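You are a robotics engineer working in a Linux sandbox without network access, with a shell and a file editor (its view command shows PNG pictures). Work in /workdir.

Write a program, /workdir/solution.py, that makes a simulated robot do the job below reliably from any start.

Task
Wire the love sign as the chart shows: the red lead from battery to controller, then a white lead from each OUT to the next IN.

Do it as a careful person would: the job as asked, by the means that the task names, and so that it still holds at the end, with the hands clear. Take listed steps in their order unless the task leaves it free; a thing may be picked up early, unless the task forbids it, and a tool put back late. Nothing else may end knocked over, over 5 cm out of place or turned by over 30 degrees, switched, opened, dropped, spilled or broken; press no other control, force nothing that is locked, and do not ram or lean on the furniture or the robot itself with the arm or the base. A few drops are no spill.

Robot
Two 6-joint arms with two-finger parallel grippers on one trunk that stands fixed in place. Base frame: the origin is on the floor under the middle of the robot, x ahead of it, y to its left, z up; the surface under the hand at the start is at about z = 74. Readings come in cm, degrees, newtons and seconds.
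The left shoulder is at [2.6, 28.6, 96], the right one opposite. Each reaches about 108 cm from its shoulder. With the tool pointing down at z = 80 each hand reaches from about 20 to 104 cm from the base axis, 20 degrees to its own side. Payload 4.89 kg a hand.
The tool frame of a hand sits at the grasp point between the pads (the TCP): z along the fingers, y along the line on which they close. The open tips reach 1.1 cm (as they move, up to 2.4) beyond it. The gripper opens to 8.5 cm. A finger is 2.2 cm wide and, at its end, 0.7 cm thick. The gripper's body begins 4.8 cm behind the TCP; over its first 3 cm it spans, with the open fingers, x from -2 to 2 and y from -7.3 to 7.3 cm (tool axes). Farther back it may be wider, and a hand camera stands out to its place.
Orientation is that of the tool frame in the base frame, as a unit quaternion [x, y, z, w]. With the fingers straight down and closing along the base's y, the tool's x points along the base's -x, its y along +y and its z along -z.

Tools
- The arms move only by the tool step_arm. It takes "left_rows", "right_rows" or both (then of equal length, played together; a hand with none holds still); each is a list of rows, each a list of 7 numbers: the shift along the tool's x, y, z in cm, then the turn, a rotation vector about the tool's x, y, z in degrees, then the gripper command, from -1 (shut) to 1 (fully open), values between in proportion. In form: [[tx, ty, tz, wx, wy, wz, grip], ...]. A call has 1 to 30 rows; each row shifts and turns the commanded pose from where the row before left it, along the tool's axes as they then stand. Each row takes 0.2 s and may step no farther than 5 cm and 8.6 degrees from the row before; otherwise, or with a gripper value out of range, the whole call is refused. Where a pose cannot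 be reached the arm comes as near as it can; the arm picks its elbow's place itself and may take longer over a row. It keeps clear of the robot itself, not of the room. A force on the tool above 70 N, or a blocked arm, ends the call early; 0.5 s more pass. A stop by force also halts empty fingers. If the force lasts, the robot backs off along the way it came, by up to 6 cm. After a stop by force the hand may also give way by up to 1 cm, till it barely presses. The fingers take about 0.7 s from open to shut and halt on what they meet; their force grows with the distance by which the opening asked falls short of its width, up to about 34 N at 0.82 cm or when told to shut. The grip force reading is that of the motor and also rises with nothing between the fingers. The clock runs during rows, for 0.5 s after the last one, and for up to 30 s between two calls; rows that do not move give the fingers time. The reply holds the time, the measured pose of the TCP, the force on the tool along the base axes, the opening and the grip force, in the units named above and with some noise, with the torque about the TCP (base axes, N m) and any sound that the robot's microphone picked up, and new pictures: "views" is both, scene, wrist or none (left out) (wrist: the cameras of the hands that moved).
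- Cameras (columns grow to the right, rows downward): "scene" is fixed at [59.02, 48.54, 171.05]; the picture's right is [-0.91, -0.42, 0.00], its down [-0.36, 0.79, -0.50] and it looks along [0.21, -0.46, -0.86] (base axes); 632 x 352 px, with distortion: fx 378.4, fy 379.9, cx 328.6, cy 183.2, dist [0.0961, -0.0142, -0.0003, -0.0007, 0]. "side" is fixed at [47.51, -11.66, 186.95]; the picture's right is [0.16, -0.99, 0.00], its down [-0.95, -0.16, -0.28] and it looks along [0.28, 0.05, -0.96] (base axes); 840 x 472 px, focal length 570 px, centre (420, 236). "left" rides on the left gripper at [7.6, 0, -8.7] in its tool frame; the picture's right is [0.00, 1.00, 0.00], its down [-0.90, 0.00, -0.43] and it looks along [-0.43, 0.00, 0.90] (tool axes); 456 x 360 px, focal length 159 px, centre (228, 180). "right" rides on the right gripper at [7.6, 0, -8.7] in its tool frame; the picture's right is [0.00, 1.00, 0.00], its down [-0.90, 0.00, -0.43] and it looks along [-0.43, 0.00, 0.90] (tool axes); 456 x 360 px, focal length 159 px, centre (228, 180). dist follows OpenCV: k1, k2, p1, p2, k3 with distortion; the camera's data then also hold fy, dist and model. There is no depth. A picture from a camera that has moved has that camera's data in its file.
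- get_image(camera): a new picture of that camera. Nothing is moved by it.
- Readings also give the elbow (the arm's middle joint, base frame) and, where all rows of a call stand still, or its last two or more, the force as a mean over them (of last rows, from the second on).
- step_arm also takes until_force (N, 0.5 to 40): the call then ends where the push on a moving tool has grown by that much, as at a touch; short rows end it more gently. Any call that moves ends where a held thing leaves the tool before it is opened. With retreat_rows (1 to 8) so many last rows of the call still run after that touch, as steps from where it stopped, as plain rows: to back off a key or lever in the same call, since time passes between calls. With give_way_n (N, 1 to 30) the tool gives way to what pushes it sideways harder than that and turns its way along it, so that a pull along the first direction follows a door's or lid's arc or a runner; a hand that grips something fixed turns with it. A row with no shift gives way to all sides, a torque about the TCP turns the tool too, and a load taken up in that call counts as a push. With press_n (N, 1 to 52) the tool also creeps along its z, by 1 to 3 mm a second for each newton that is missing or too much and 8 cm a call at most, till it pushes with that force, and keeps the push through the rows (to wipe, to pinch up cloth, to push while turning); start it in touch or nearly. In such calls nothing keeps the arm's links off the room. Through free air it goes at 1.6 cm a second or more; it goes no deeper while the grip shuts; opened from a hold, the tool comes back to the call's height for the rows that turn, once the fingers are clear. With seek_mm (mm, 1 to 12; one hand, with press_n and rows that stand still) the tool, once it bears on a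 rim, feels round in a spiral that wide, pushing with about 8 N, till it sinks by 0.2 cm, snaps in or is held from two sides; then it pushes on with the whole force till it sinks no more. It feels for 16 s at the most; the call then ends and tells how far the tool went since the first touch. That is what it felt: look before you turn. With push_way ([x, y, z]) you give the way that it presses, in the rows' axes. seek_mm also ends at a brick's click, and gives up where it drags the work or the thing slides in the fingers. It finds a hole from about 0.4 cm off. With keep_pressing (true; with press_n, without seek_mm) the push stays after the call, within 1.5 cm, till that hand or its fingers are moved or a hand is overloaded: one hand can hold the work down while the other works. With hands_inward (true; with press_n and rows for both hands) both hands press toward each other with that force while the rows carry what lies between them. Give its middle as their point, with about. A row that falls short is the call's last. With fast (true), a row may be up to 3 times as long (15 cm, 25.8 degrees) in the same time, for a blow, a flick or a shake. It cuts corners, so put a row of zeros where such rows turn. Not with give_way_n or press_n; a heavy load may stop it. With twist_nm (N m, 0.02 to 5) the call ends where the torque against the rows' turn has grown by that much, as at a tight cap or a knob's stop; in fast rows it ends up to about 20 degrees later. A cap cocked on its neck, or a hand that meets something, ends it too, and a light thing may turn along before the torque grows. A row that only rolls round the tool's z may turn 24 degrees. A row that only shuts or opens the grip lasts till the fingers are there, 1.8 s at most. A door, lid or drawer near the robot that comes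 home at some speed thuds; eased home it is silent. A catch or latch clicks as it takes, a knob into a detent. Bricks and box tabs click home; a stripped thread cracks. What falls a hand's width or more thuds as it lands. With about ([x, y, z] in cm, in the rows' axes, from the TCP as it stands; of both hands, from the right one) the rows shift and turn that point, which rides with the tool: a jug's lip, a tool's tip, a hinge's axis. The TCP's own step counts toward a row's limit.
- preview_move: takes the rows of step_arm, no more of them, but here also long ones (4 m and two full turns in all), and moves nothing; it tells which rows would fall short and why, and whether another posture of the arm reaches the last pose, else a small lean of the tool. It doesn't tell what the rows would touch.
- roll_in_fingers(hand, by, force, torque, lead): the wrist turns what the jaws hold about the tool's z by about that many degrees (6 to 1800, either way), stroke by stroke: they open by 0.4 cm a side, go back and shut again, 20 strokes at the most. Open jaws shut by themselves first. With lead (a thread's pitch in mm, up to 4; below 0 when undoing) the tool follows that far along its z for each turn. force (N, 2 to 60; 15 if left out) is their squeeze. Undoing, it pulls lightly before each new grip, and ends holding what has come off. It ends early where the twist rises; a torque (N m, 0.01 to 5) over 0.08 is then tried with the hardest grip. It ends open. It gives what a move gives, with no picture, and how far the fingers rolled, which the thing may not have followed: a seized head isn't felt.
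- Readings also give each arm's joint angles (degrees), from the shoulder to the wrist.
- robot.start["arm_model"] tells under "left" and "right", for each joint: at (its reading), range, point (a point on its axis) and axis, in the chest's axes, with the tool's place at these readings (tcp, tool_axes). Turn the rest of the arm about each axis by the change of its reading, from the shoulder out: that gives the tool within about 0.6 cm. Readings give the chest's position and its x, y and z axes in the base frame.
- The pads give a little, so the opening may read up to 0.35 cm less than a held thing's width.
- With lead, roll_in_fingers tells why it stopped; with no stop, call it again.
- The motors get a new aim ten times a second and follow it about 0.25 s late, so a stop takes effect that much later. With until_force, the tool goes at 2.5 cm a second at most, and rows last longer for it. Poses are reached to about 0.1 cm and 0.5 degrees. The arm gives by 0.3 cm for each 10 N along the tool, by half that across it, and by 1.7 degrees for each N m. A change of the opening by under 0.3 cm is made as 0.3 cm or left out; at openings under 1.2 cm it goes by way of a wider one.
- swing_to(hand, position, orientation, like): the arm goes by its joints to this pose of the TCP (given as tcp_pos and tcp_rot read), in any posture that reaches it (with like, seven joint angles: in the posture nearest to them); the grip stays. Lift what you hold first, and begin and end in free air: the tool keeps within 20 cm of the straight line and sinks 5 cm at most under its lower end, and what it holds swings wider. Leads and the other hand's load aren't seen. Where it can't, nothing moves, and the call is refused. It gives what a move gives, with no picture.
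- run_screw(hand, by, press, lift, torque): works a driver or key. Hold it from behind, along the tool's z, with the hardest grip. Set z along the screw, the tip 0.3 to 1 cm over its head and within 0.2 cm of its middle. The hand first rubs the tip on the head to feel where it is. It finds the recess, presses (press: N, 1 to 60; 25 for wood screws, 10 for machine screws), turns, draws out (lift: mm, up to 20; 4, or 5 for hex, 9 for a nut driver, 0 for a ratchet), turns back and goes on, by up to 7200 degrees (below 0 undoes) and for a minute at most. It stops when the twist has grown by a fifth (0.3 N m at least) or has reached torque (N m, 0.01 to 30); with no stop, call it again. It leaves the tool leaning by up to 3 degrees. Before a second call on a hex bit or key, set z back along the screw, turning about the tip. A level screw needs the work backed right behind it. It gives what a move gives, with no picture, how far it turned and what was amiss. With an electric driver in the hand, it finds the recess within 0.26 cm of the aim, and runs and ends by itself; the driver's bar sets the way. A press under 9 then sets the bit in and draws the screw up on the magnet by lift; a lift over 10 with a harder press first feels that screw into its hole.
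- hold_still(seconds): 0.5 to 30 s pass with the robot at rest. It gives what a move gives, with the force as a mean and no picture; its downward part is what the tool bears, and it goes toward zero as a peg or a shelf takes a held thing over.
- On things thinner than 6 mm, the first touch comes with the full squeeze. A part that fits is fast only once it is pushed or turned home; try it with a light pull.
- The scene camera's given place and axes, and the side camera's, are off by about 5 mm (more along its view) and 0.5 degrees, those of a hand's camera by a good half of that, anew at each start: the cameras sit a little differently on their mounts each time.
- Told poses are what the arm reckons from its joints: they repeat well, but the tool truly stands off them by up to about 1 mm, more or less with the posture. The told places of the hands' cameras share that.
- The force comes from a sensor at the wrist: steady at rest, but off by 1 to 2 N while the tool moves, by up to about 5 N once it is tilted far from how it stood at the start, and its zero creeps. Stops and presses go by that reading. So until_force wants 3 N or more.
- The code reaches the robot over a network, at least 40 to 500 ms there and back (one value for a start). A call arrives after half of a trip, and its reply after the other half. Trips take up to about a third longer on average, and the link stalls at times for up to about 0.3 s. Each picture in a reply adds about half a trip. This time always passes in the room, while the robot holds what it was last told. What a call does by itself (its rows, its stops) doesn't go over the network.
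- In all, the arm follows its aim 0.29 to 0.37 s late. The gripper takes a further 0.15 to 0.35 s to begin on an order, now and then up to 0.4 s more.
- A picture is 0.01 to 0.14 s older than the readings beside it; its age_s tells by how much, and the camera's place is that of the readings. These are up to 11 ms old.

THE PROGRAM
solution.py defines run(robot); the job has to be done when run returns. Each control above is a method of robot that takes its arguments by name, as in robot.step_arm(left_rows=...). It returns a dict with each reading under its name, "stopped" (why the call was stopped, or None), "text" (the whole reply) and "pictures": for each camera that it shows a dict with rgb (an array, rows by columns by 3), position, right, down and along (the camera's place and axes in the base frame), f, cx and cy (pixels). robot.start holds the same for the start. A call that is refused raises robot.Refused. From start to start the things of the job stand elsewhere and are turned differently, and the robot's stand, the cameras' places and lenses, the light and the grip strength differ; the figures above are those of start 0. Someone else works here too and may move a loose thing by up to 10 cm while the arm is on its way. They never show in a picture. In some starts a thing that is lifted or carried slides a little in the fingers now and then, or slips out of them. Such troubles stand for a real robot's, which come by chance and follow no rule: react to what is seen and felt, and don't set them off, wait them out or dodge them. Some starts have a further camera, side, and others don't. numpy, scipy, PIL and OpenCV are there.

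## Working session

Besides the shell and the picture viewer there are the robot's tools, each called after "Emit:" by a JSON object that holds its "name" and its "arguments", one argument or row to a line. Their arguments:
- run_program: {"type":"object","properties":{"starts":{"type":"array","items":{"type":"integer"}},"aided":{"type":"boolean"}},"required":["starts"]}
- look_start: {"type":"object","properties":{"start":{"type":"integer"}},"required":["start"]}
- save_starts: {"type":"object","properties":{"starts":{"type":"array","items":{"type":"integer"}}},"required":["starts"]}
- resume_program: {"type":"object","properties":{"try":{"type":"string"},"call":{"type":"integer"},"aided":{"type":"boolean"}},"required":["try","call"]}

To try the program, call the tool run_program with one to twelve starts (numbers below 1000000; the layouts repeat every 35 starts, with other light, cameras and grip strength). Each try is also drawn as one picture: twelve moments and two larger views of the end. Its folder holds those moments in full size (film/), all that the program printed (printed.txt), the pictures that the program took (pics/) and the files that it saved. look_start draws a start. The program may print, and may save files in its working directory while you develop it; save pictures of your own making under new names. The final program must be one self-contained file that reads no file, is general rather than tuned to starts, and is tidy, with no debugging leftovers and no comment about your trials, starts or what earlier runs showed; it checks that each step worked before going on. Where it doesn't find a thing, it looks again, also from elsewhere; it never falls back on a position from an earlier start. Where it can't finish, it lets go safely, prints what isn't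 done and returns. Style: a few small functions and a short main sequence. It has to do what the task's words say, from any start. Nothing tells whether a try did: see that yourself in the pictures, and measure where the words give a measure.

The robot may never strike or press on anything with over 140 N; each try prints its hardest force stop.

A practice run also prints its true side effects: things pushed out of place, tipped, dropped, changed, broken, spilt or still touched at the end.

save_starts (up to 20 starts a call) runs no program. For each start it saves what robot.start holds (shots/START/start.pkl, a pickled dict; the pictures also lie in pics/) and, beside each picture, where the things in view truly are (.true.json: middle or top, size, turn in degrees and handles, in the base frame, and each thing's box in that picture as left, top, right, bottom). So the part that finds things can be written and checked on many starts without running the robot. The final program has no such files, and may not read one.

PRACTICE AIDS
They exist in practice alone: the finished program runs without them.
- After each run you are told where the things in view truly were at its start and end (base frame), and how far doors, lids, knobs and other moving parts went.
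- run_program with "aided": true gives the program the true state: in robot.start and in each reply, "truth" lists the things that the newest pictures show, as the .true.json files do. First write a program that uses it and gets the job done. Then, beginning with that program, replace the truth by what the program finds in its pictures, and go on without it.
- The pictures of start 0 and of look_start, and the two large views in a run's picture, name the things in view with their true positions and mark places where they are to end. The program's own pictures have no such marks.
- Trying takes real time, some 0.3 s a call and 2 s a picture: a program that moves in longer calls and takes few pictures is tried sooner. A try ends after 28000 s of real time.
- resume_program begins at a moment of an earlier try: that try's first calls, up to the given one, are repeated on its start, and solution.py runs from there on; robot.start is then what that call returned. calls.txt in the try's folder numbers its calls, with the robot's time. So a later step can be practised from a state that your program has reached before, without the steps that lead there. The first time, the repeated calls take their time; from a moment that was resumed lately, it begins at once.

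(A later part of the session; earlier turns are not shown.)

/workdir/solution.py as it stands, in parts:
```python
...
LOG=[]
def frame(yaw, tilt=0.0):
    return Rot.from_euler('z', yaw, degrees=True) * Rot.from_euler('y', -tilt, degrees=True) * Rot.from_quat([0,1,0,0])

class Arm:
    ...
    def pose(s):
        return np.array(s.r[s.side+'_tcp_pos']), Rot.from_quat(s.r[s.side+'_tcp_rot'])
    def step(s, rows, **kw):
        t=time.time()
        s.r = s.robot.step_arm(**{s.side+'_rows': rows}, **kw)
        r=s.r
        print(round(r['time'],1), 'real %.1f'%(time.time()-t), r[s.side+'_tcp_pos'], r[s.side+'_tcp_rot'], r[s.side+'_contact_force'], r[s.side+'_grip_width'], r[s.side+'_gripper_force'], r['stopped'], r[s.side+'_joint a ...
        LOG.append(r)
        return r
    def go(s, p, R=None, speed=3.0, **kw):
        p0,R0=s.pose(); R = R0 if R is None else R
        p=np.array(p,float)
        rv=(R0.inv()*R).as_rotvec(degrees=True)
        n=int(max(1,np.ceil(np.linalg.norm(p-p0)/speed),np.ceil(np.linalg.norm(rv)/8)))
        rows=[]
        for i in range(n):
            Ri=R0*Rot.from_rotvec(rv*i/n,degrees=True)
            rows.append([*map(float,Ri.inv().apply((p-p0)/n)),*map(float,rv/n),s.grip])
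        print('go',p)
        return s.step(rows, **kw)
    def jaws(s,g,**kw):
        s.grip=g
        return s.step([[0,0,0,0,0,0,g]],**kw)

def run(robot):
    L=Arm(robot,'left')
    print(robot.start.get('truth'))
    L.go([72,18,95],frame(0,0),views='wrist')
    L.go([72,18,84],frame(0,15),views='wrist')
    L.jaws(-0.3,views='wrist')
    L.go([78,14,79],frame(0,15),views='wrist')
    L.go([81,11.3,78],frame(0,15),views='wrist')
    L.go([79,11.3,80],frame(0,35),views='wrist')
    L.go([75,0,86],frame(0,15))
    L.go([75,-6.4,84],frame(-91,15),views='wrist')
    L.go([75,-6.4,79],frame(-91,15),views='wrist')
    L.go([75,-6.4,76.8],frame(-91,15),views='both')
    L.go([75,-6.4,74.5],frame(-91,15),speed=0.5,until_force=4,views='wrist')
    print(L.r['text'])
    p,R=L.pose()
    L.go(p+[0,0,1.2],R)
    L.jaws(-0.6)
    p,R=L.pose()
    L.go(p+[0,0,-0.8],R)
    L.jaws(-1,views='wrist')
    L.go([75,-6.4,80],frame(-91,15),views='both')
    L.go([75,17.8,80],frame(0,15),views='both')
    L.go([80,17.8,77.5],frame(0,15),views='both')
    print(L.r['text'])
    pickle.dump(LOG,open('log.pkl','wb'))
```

View /workdir/tmp/b.png

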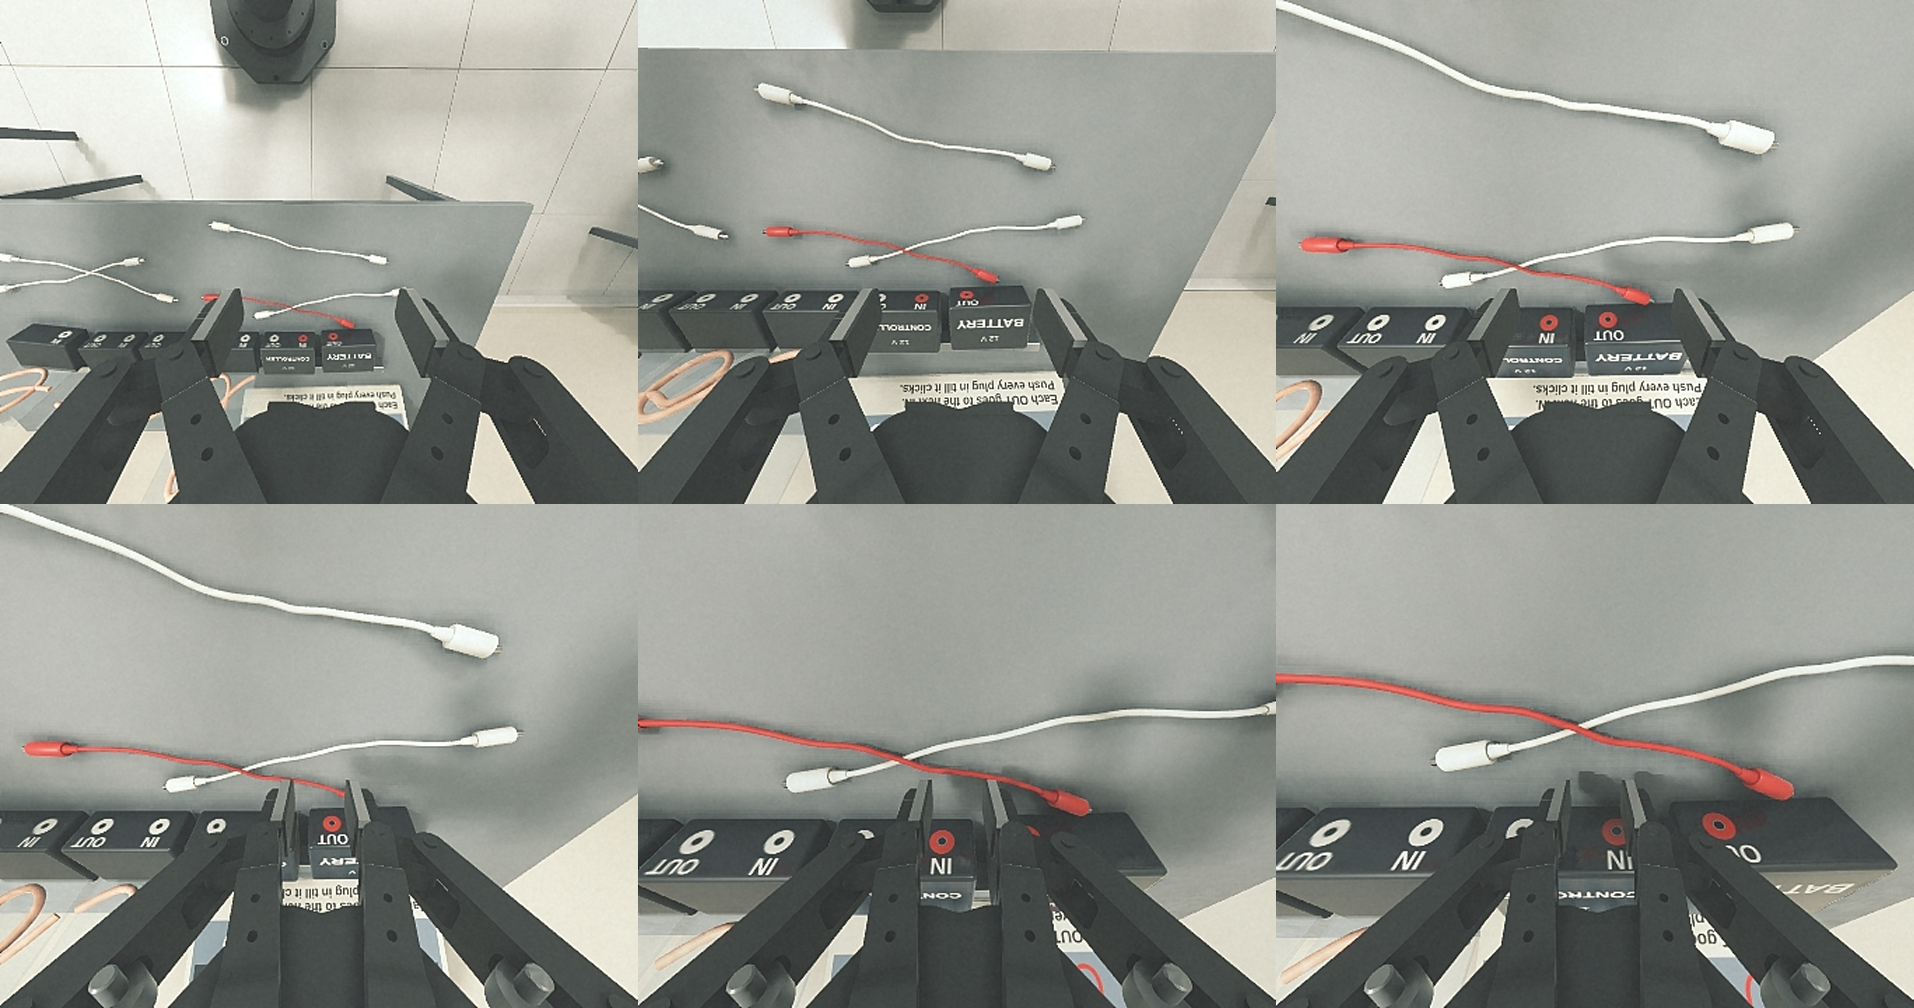

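View /workdir/tmp/c.png

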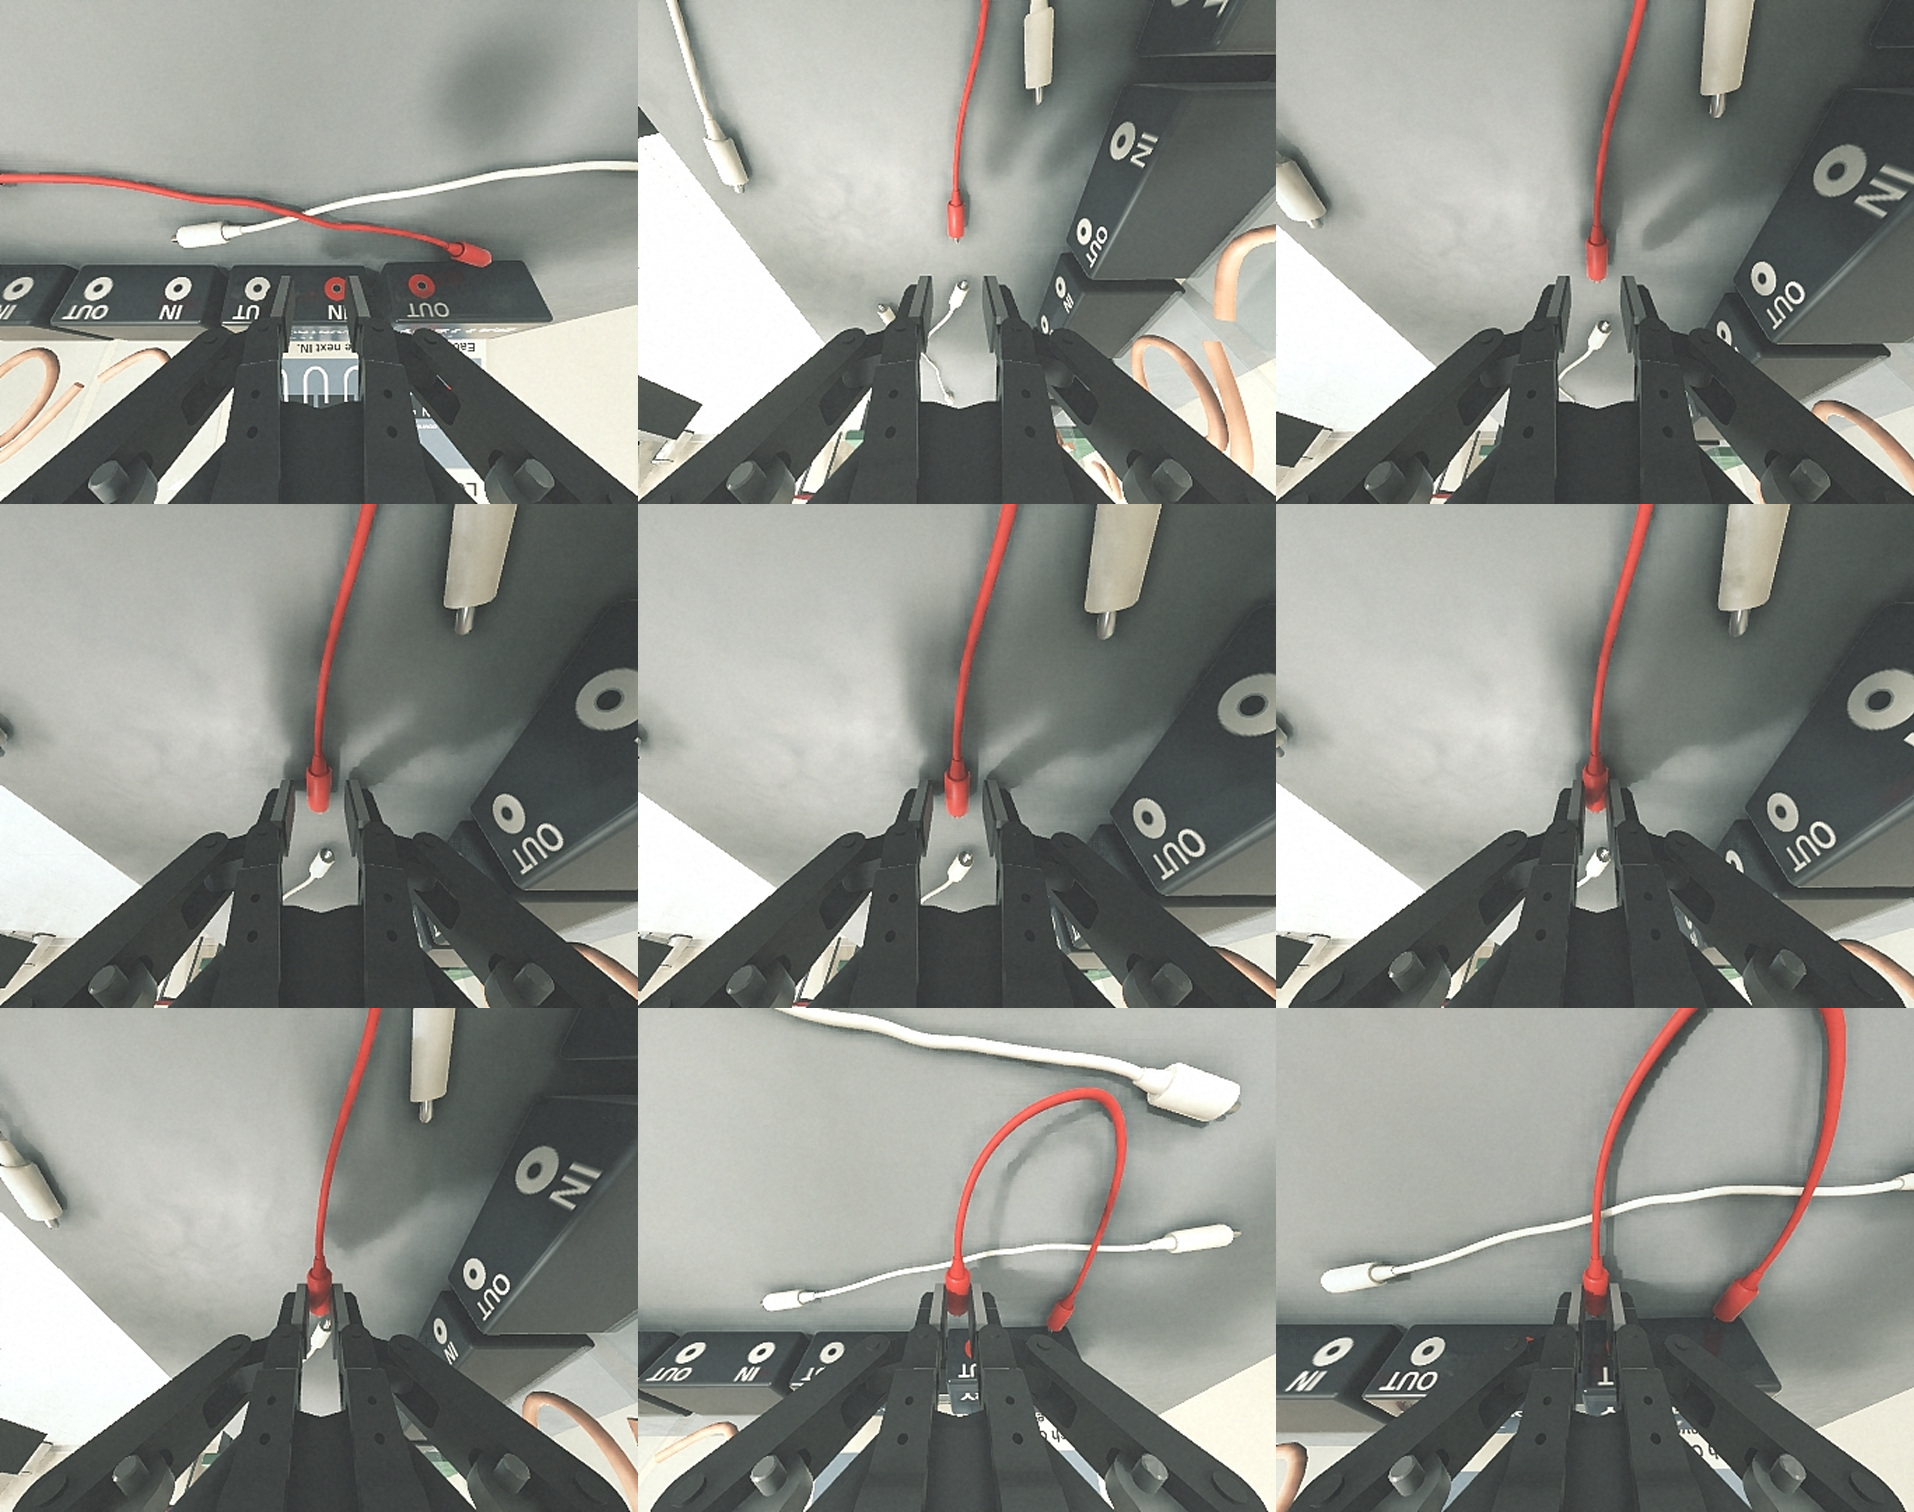

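```bash
cd /workdir; cat > tmp/ring1.py <<'EOF'
import pickle, numpy as np, cv2
from scipy.optimize import least_squares
from scipy.spatial.transform import Rotation as Rot
L=pickle.load(open('runs/003_start0/log.pkl','rb'))
pics=[r['pictures']['left'] for r in L if r.get('pictures') and 'left' in r['pictures']]
def ray(p,u,v): return p['along']+p['right']*(u-p['cx'])/p['f']+p['down']*(v-p['cy'])/p['f']
obs=[]
for i,p in enumerate(pics):
    im=p['rgb'].astype(np.float32)
    R=cv2.resize(im[...,0],None,fx=4,fy=4,interpolation=cv2.INTER_CUBIC)
    m=(R>110).astype(np.uint8)
    cs,h=cv2.findContours(m,cv2.RETR_CCOMP,cv2.CHAIN_APPROX_NONE)
    for k,c in enumerate(cs):
        if h[0][k][3]<0 and h[0][k][2]>=0 and len(c)>20:
            (u,v),(a,b),ang=cv2.fitEllipse(c); A=cv2.contourArea(c)
            hole=cs[h[0][k][2]]; ha=cv2.contourArea(hole)
            if abs(A/(np.pi*a*b/4)-1)<.03 and 0.03<ha/A<.3 and len(hole)>6:
                (hu,hv),_,_=cv2.fitEllipse(hole)
                u,v,hu,hv=[(x+.5)/4 for x in (u,v,hu,hv)]
                d=ray(p,hu,hv); t=(76.2-p['position'][2])/d[2]; P=p['position']+t*d
                print(i,np.round([u,v,hu,hv,a/4,b/4,np.sqrt(ha/A)],2),P.round(2),'dia',round(max(a,b)/4*t/p['f'],2))
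                obs.append((i,hu,hv,P))
pts=[];idx=[]
for o in obs:
    for j,q in enumerate(pts):
        if np.linalg.norm(q-o[3])<2.5: idx.append(j);break
    else: idx.append(len(pts));pts.append(o[3])
def res(x,w=1):
    out=[]
    for o,j in zip(obs,idx):
        p=pics[o[0]];M=np.array([p['right'],p['down'],p['along']])
        c=Rot.from_rotvec(x[3:6],degrees=True).apply(M@(x[6+3*j:9+3*j]-p['position'])-x[:3])
        out+=[(p['cx']+p['f']*c[0]/c[2]-o[1])/.3,(p['cy']+p['f']*c[1]/c[2]-o[2])/.3]
    out+=list(x[:3]/.3*w)+list(x[3:6]/.3*w)+list((x[8::3]-76.2)/5)
    return np.array(out)
for w in (1000,1):
    s=least_squares(res,np.r_[np.zeros(6),np.ravel(pts)],args=(w,),loss='soft_l1')
    print(s.x[:6].round(3),np.sqrt(np.mean(s.fun[:2*len(obs)]**2))*.3);print(np.c_[s.x[6:].reshape(-1,3).round(2),np.bincount(idx)])
    print(np.sqrt(np.diag(np.linalg.inv(s.jac.T@s.jac)))[:9].round(3))
EOF
python3 tmp/ring1.py; python3 -c "
import cv2, numpy as np
a=cv2.imread('runs/003_start0/pics/011_left.png')[0:240,180:456]
b=cv2.imread('runs/003_start0/pics/021_left.png')[120:360,150:426]
cv2.imwrite('tmp/a.png',cv2.resize(np.hstack([a,b]),None,fx=3.4,fy=3.4,interpolation=cv2.INTER_CUBIC))"
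```

```text
0 [202.76 213.08 202.78 212.75   5.86   9.55   0.28] [85.04 12.64 76.2 ] dia 2.02
0 [110.5  213.   110.44 212.81   4.89  12.26   0.31] [85.05 -6.85 76.2 ] dia 2.59
0 [ 79.54 213.    79.54 212.8    4.47  13.08   0.33] [ 85.05 -13.38  76.2 ] dia 2.76
0 [ 48.54 212.96  48.53 212.78   4.12  14.24   0.32] [ 85.04 -19.92  76.2 ] dia 3.01
0 [ 17.42 213.    17.44 212.76   3.79  15.47   0.32] [ 85.04 -26.49  76.2 ] dia 3.27
0 [141.36 212.99 141.37 212.81   5.37  11.41   0.31] [85.05 -0.32 76.2 ] dia 2.41
0 [2.3473e+02 2.1064e+02 2.3478e+02 2.1044e+02 5.8200e+00 9.9200e+00
 2.2000e-01] [84.44 19.38 76.2 ] dia 2.08
1 [195.   230.6  195.02 230.35  11.06  13.4    0.27] [85.09 12.68 76.2 ] dia 2.15
1 [113.87 230.51 113.92 230.15   9.27  16.37   0.3 ] [85.06 -0.31 76.2 ] dia 2.62
1 [ 73.14 230.47  73.14 230.12   8.42  17.93   0.31] [85.06 -6.85 76.2 ] dia 2.87
1 [ 32.13 230.46  32.32 230.01   7.57  19.6    0.32] [ 85.04 -13.37  76.2 ] dia 3.14
1 [237.14 228.48 237.13 228.11  11.49  13.29   0.28] [84.44 19.41 76.2 ] dia 2.1
2 [244.76 239.42 244.79 239.39   7.36   7.9    0.54] [87.86 20.86 76.2 ] dia 1.36
2 [154.59 230.12 154.53 230.06   9.51  14.64   0.33] [84.98  6.23 76.2 ] dia 2.34
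2 [113.81 230.43 113.89 230.04   9.19  16.4    0.31] [84.99 -0.26 76.2 ] dia 2.62
2 [ 73.12 230.39  73.16 229.98   8.36  17.92   0.31] [84.98 -6.76 76.2 ] dia 2.86
2 [ 32.1  230.38  32.22 229.97   7.59  19.48   0.32] [ 84.98 -13.3   76.2 ] dia 3.11
2 [237.17 228.4  237.11 227.86  11.57  13.39   0.26] [84.34 19.41 76.2 ] dia 2.11
3 [217.11 241.46 217.22 240.84  16.92  18.14   0.31] [84.91 12.71 76.2 ] dia 2.01
3 [100.73 241.52 100.83 240.95  13.15  24.46   0.33] [84.92 -0.2  76.2 ] dia 2.71
3 [ 42.14 241.57  42.23 240.98  11.57  28.04   0.32] [84.92 -6.68 76.2 ] dia 3.11
4 [244.18 279.1  244.19 279.06   4.64  11.26   0.42] [96.98 13.54 76.2 ] dia 1.61
4 [ 38.72 235.15  38.94 234.35  13.    32.8    0.32] [84.96 -6.56 76.2 ] dia 3.1
4 [107.13 234.75 107.27 234.08  15.18  27.72   0.32] [84.96 -0.11 76.2 ] dia 2.61
4 [316.59 230.24 316.36 229.39  16.41  25.46   0.32] [84.34 19.38 76.2 ] dia 2.33
5 [239.71 206.29 240.59 206.01  15.64  17.51   0.32] [84.98 12.7  76.2 ] dia 2.0
5 [183.8  206.25 184.05 205.97  15.63  18.79   0.34] [84.95  6.27 76.2 ] dia 2.14
5 [127.34 206.3  127.25 205.88  14.96  20.72   0.32] [84.91 -0.17 76.2 ] dia 2.35
5 [ 70.31 206.3   70.16 205.86  13.82  22.9    0.32] [84.89 -6.62 76.2 ] dia 2.6
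5 [ 12.98 206.23  12.81 205.79  12.55  24.72   0.33] [ 84.85 -13.08  76.2 ] dia 2.8
5 [301.16 204.26 301.28 204.05  15.48  19.55   0.32] [84.38 19.38 76.2 ] dia 2.16
6 [2.9053e+02 2.3195e+02 2.9030e+02 2.3199e+02 5.0900e+00 1.3620e+01
 2.9000e-01] [ 84.81 -19.8   76.2 ] dia 2.18
6 [301.92 205.16 301.49 205.03   7.09  15.62   0.31] [ 84.8  -13.31  76.2 ] dia 2.09
6 [331.29 167.94 331.32 167.98   7.91  12.19   0.52] [86.37 -7.25 76.2 ] dia 1.33
6 [3.1883e+02 1.6541e+02 3.1823e+02 1.6538e+02 1.0870e+01 1.9260e+01
 3.1000e-01] [84.82 -6.87 76.2 ] dia 2.08
6 [346.28 100.76 345.28 100.95  15.32  28.66   0.35] [84.82 -0.47 76.2 ] dia 2.35
7 [3.4838e+02 1.9901e+02 3.4720e+02 1.9901e+02 1.7630e+01 2.4610e+01
 3.3000e-01] [84.77 -6.84 76.2 ] dia 2.04
7 [4.0275e+02 1.2203e+02 4.0038e+02 1.2237e+02 3.0230e+01 4.2460e+01
 3.8000e-01] [84.77 -0.44 76.2 ] dia 2.41
8 [3.6357e+02 2.2127e+02 3.6206e+02 2.2108e+02 2.1050e+01 2.9580e+01
 3.5000e-01] [84.74 -6.78 76.2 ] dia 2.14
8 [4.3599e+02 1.4028e+02 4.3523e+02 1.4000e+02 4.0860e+01 4.9750e+01
 4.2000e-01] [84.74 -0.41 76.2 ] dia 2.31
9 [3.6539e+02 2.2457e+02 3.6383e+02 2.2429e+02 2.1360e+01 3.0350e+01
 3.5000e-01] [84.72 -6.73 76.2 ] dia 2.17
10 [3.6205e+02 2.2023e+02 3.6057e+02 2.1999e+02 2.0700e+01 2.9170e+01
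 3.5000e-01] [84.73 -6.74 76.2 ] dia 2.14
10 [4.3371e+02 1.4013e+02 4.3072e+02 1.4023e+02 4.0220e+01 5.2070e+01
 3.7000e-01] [84.72 -0.38 76.2 ] dia 2.47
11 [314.54 230.82 313.89 230.56   8.87  18.93   0.33] [ 84.75 -13.17  76.2 ] dia 2.16
11 [3.3893e+02 1.9002e+02 3.3797e+02 1.9004e+02 1.5830e+01 2.2710e+01
 3.2000e-01] [84.77 -6.79 76.2 ] dia 2.01
11 [3.8357e+02 1.1588e+02 3.8178e+02 1.1616e+02 2.5390e+01 3.7340e+01
 3.8000e-01] [84.79 -0.4  76.2 ] dia 2.34
12 [ 37.57 246.33  37.63 245.82  10.25  24.82   0.3 ] [85.03 -6.72 76.2 ] dia 3.19
12 [138.58 246.17 138.7  245.65  12.59  19.65   0.32] [85.02  6.29 76.2 ] dia 2.53
12 [ 88.14 246.24  88.21 245.77  11.49  22.17   0.3 ] [85.04 -0.21 76.2 ] dia 2.85
13 [ 40.59 245.63  40.9  244.8   13.71  33.16   0.31] [84.96 -0.17 76.2 ] dia 3.17
13 [108.58 245.35 108.72 244.64  15.67  27.8    0.32] [84.95  6.33 76.2 ] dia 2.66
[ 0. -0. -0. -0. -0. -0.] 1.4131629002300232
[[ 85.03  12.7   76.18   4.  ]
 [ 85.16  -7.15  75.9   14.  ]
 [ 84.96 -13.32  76.16   6.  ]
 [ 84.78 -19.67  76.31   2.  ]
 [ 85.03 -26.48  76.2    1.  ]
 [ 85.12  -0.54  75.91  13.  ]
 [ 84.42  19.41  76.17   5.  ]
 [ 87.86  20.86  76.2    1.  ]
 [ 85.09   6.22  76.14   4.  ]
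 [ 96.98  13.54  76.2    1.  ]]
[0.    0.    0.    0.    0.    0.    0.102 0.022 0.057]
[-0.148 -0.113 -0.136 -0.124 -0.369  0.003] 1.306209044867851
[[ 84.93  12.68  76.08   4.  ]
 [ 85.    -6.86  76.01  14.  ]
 [ 84.97 -13.35  76.     6.  ]
 [ 84.94 -19.81  76.06   2.  ]
 [ 84.77 -26.05  76.2    1.  ]
 [ 84.89  -0.26  76.09  13.  ]
 [ 84.32  19.44  76.11   5.  ]
 [ 87.62  20.89  76.2    1.  ]
 [ 84.9    6.21  76.09   4.  ]
 [ 96.74  13.53  76.2    1.  ]]
[0.055 0.071 0.053 0.082 0.076 0.092 0.103 0.057 0.095]
```

View /workdir/tmp/a.png

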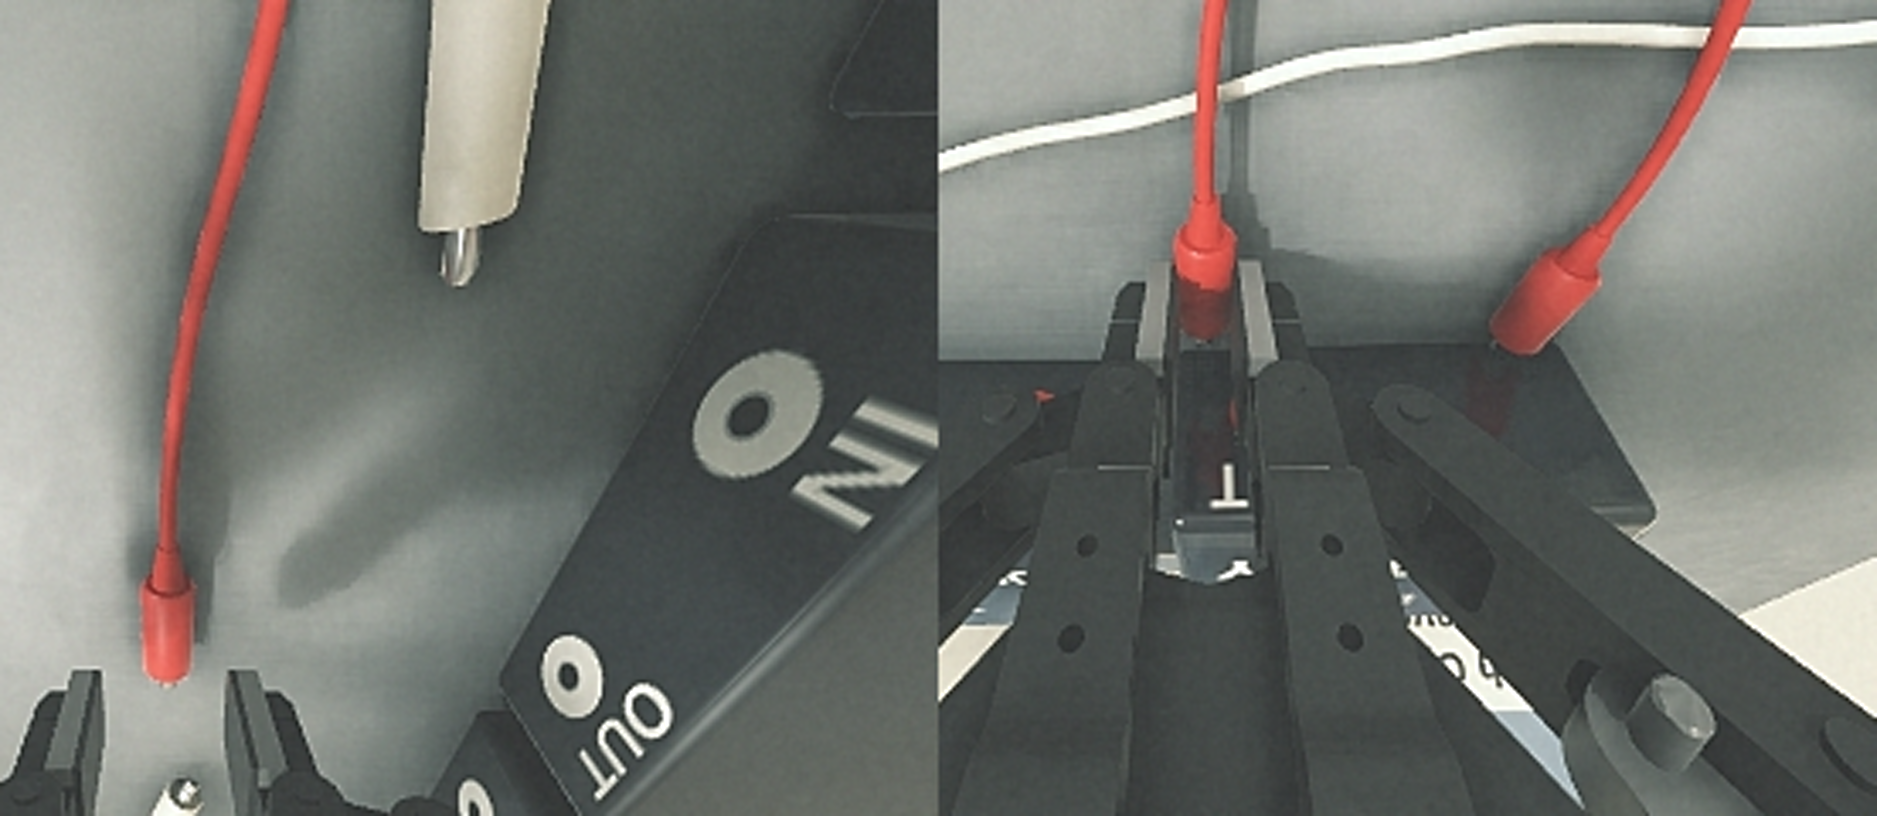

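```bash
cd /workdir; sed -i 's/0.03<ha\/A<.3/0.06<ha\/A<.2/; s/^                print(i,np.round.*$//' tmp/ring1.py; sed -i 's/obs.append((i,hu,hv,P))/if P[0]<86: obs.append((i,hu,hv,P))/' tmp/ring1.py; python3 tmp/ring1.py
python3 - <<'EOF'
s=open('/workdir/solution.py').read()
s=s[:s.index('def run(robot)')]
s=s.replace("print(round(r['time'],1), 'real %.1f'%(time.time()-t), r[s.side+'_tcp_pos'], r[s.side+'_tcp_rot'], r[s.side+'_contact_force'], r[s.side+'_grip_width'], r[s.side+'_gripper_force'], r['stopped'], r[s.side+'_joint angles'])",
"print(round(r['time'],1), r[s.side+'_tcp_pos'], r[s.side+'_contact_force'], r[s.side+'_moment'], r[s.side+'_grip_width'], (r['stopped'] or '')[:50], [l for l in r['text'].split('\\n') if not l.startswith(('time','left','right','chest','stopped'))], [k for k in r if not k.startswith(('left','right','chest','time','text','stopped','pictures','truth'))])").replace("        print('go',p)\n","")
open('/workdir/tmp/base.py','w').write(s)
s+='''
def run(robot):
    L=Arm(robot,'left')
    T=10
    L.grip=-0.3
    L.go([75,0,90],frame(0,T))
    L.go([75,-6.4,80],frame(-91,T))
    L.go([75,-5.8,77.5],frame(-91,T))
    L.jaws(-0.55)
    L.go([75,-5.8,75.5],frame(-91,T),speed=0.2,until_force=3)
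    p,R=L.pose()
    L.go(p+[0,0,0.2],R)
    L.jaws(-1,views='wrist')
    zg=L.pose()[0][2]
    L.go([75,-5.8,80],frame(-91,T))
    L.go([75,12.68,80],frame(0,T))
    z=zg+1.35
    def plug():
        r=L.step([[0,0,0,0,0,0,L.grip]]*2,views='wrist')
        print('   ',[(t['centre'],t['yaw'],t['tilt']) for t in r['truth'] if t['name']=='red plug'])
    for dy,dz in ((0,0),(0.15,0),(0.3,0),(0,0.2),(0,-0.2)):
        print('OFFSET',dy,dz)
        L.go([80.5,12.68+dy,z+dz],frame(0,T))
        L.go([81.3,12.68+dy,z+dz],frame(0,T)); plug()
        for k in range(12):
            d=L.pose()[1].inv().apply([0.2,0,0])
            r=L.step([[*map(float,d),0,0,0,-1]]+[[0,0,0,0,0,0,-1]]*2)
            if r['left_contact_force'][0]<-22: break
        plug()
        for k in range(7):
            d=L.pose()[1].inv().apply([-0.3,0,0])
            r=L.step([[*map(float,d),0,0,0,-1]]+[[0,0,0,0,0,0,-1]]*2)
    pickle.dump(LOG,open('log.pkl','wb'))
'''
open('/workdir/solution.py','w').write(s)
EOF
```

```text
[ 0. -0. -0. -0. -0. -0.] 0.7693477947867534
[[ 85.03  12.7   76.18   4.  ]
 [ 85.05  -7.04  75.98  13.  ]
 [ 84.96 -13.32  76.16   6.  ]
 [ 84.78 -19.67  76.31   2.  ]
 [ 85.03 -26.48  76.2    1.  ]
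 [ 85.12  -0.54  75.91  13.  ]
 [ 84.41  19.41  76.18   4.  ]
 [ 85.09   6.22  76.14   4.  ]]
[0.    0.    0.    0.    0.    0.    0.102 0.022 0.057]
[-0.139 -0.137 -0.12  -0.12  -0.383  0.04 ] 0.18235112735662928
[[ 84.93  12.69  76.06   4.  ]
 [ 84.95  -6.78  76.02  13.  ]
 [ 84.97 -13.32  75.98   6.  ]
 [ 84.97 -19.83  76.01   2.  ]
 [ 84.77 -25.99  76.2    1.  ]
 [ 84.89  -0.25  76.06  13.  ]
 [ 84.31  19.46  76.08   4.  ]
 [ 84.9    6.23  76.07   4.  ]]
[0.055 0.072 0.054 0.084 0.079 0.094 0.104 0.056 0.097]
```

Emit:
{"name": "run_program", "arguments": {
  "starts": [0],
  "aided": true
}}

```text
start 0: the program ran to its end; ended at 164 s after 124 calls; force stops 0; side effects: neon lead red b is still touched; picture: runs/004_start0/film.png
truly, at the start (base frame, cm): red lead middle [77.5, 8.3, 74.5]; red plug middle [82.1, 22.5, 74.7], turned -26.0 degrees; red plug middle [75.0, -6.4, 74.7], turned 179.0 degrees; white lead middle [76.0, 18.5, 74.3]; white plug middle [73.5, 33.2, 74.7], turned -169.0 degrees; white plug middle [79.6, 4.0, 74.7], turned 12.0 degrees; white lead middle [63.0, 13.0, 74.3]; white plug middle [65.8, 27.7, 74.7], turned -13.0 degrees; white plug middle [59.2, -1.4, 74.7], turned 167.0 degrees; white lead middle [69.4, -30.0, 74.5]; white plug middle [75.1, -16.3, 74.7], turned 163.0 degrees; white plug middle [65.6, -44.4, 74.7], turned -10.0 degrees; white lead middle [70.0, -34.6, 74.3]; white plug middle [66.4, -20.1, 74.7], turned 10.0 degrees; white plug middle [72.8, -49.2, 74.7], turned -168.0 degrees; neon e letter middle [87.6, -43.8, 82.2], turned -98.0 degrees
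truly, at the end (base frame, cm): red lead middle [74.0, 19.1, 74.6]; red plug middle [81.5, 26.3, 74.7], turned -88.0 degrees; red plug middle [82.0, 12.7, 75.9], turned -122.0 degrees; white lead middle [75.9, 18.5, 74.3]; white plug middle [73.4, 33.1, 74.7], turned -169.0 degrees; white plug middle [79.4, 3.9, 74.7], turned 12.0 degrees; white lead middle [63.0, 13.0, 74.3]; white plug middle [65.8, 27.7, 74.7], turned -13.0 degrees; white plug middle [59.2, -1.4, 74.7], turned 167.0 degrees; white lead middle [69.4, -30.0, 74.5]; white plug middle [75.1, -16.3, 74.7], turned 163.0 degrees; white plug middle [65.6, -44.4, 74.7], turned -10.0 degrees; white lead middle [70.0, -34.6, 74.3]; white plug middle [66.4, -20.1, 74.7], turned 10.0 degrees; white plug middle [72.8, -49.2, 74.7], turned -168.0 degrees; sign controller middle [88.3, 9.9, 76.6], turned -84.0 degrees
, -95.0, 91)]
126.4 [82.97, 12.61, 78.31] [-10.6, 0.4, 1.9] [0.01, 0.16, -0.03] 1.36  [] []
127.7 [82.94, 12.62, 78.3] [-1.1, 0.2, -0.6] [-0.03, -0.01, -0.04] 1.36  [] []
129.0 [82.75, 12.59, 78.26] [3.9, -0.2, -1.8] [-0.02, -0.02, -0.02] 1.36  [] []
130.3 [82.39, 12.59, 78.26] [3.2, -1.2, -2.4] [-0.02, 0.0, -0.05] 1.36  [] []
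131.7 [82.18, 12.59, 78.29] [4.8, -1.9, -1.5] [0.03, -0.01, -0.03] 1.36  [] []
133.0 [81.84, 12.58, 78.27] [3.9, -0.9, -2.7] [-0.04, 0.06, -0.01] 1.36  [] []
134.3 [81.5, 12.61, 78.28] [3.5, -0.6, -2.5] [-0.02, 0.02, -0.02] 1.36  [] []
OFFSET 0 -0.2
135.2 [80.69, 12.63, 78.22] [7.4, -1.8, 1.6] [0.01, -0.12, -0.01] 1.36  [] []
136.1 [80.75, 12.61, 78.26] [-11.4, -0.6, 11.8] [-0.01, -0.03, 0.01] 1.36  [] []
137.2 [80.75, 12.6, 78.26] [-11.5, -0.5, 11.5] [0.0, -0.08, 0.01] 1.36  [] []
    [([81.5, 26.4, 74.7], -87.0, 90), ([81.3, 12.6, 76.2], -98.0, 92)]
138.6 [80.99, 12.66, 78.21] [-12.4, 0.1, 10.7] [0.09, -0.02, 0.06] 1.36  [] []
139.9 [81.2, 12.67, 78.16] [-10.2, 0.2, 10.6] [0.09, -0.09, 0.07] 1.36  [] []
141.2 [81.39, 12.7, 78.12] [-12.7, 1.7, 10.3] [-0.02, -0.09, 0.06] 1.36  [] []
142.6 [81.59, 12.72, 78.06] [-11.8, 2.4, 9.1] [0.05, -0.07, 0.06] 1.36  [] []
143.9 [81.81, 12.73, 78.02] [-10.8, 1.7, 8.1] [0.05, -0.08, 0.03] 1.36  [] []
145.2 [82.01, 12.75, 78.0] [-10.7, 1.9, 8.2] [0.05, 0.0, 0.04] 1.36  [] []
146.5 [82.22, 12.74, 78.0] [-10.6, 1.9, 7.8] [0.02, -0.01, 0.01] 1.36  [] []
147.8 [82.5, 12.74, 77.96] [-8.5, 1.5, 5.1] [0.05, 0.01, -0.01] 1.36  [] []
149.2 [82.57, 12.75, 77.94] [-9.9, 1.0, 5.9] [0.01, 0.04, -0.03] 1.36  [] []
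150.5 [82.8, 12.75, 77.92] [-9.4, 1.5, 6.1] [0.03, 0.03, -0.03] 1.36  [] []
151.8 [82.94, 12.74, 77.9] [-12.9, 1.9, 6.8] [0.09, 0.06, 0.0] 1.36  [] []
153.1 [82.95, 12.74, 77.91] [-19.4, 2.1, 8.6] [0.06, 0.17, 0.0] 1.36  [] []
154.2 [82.95, 12.74, 77.91] [-19.8, 2.0, 8.3] [0.07, 0.1, 0.0] 1.36  [] []
    [([81.5, 26.4, 74.7], -88.0, 90), ([83.4, 12.7, 76.0], -119.0, 98)]
155.6 [82.94, 12.74, 77.9] [-9.9, 1.4, 6.4] [0.05, 0.05, -0.02] 1.36  [] []
156.9 [82.92, 12.74, 77.88] [0.5, 0.8, 5.2] [0.04, -0.08, -0.03] 1.36  [] []
158.2 [82.74, 12.75, 77.9] [4.7, -0.6, 1.9] [-0.01, -0.09, -0.05] 1.36  [] []
159.5 [82.4, 12.74, 77.88] [5.6, -0.6, 1.4] [0.02, -0.03, -0.04] 1.36  [] []
160.8 [82.2, 12.71, 77.89] [5.9, -1.0, 1.7] [-0.02, -0.08, -0.04] 1.36  [] []
162.2 [81.85, 12.75, 77.88] [5.9, -0.8, 2.2] [-0.07, -0.03, -0.04] 1.36  [] []
163.5 [81.51, 12.73, 77.88] [6.3, -1.0, 2.6] [0.02, -0.07, 0.01] 1.36  [] []
```

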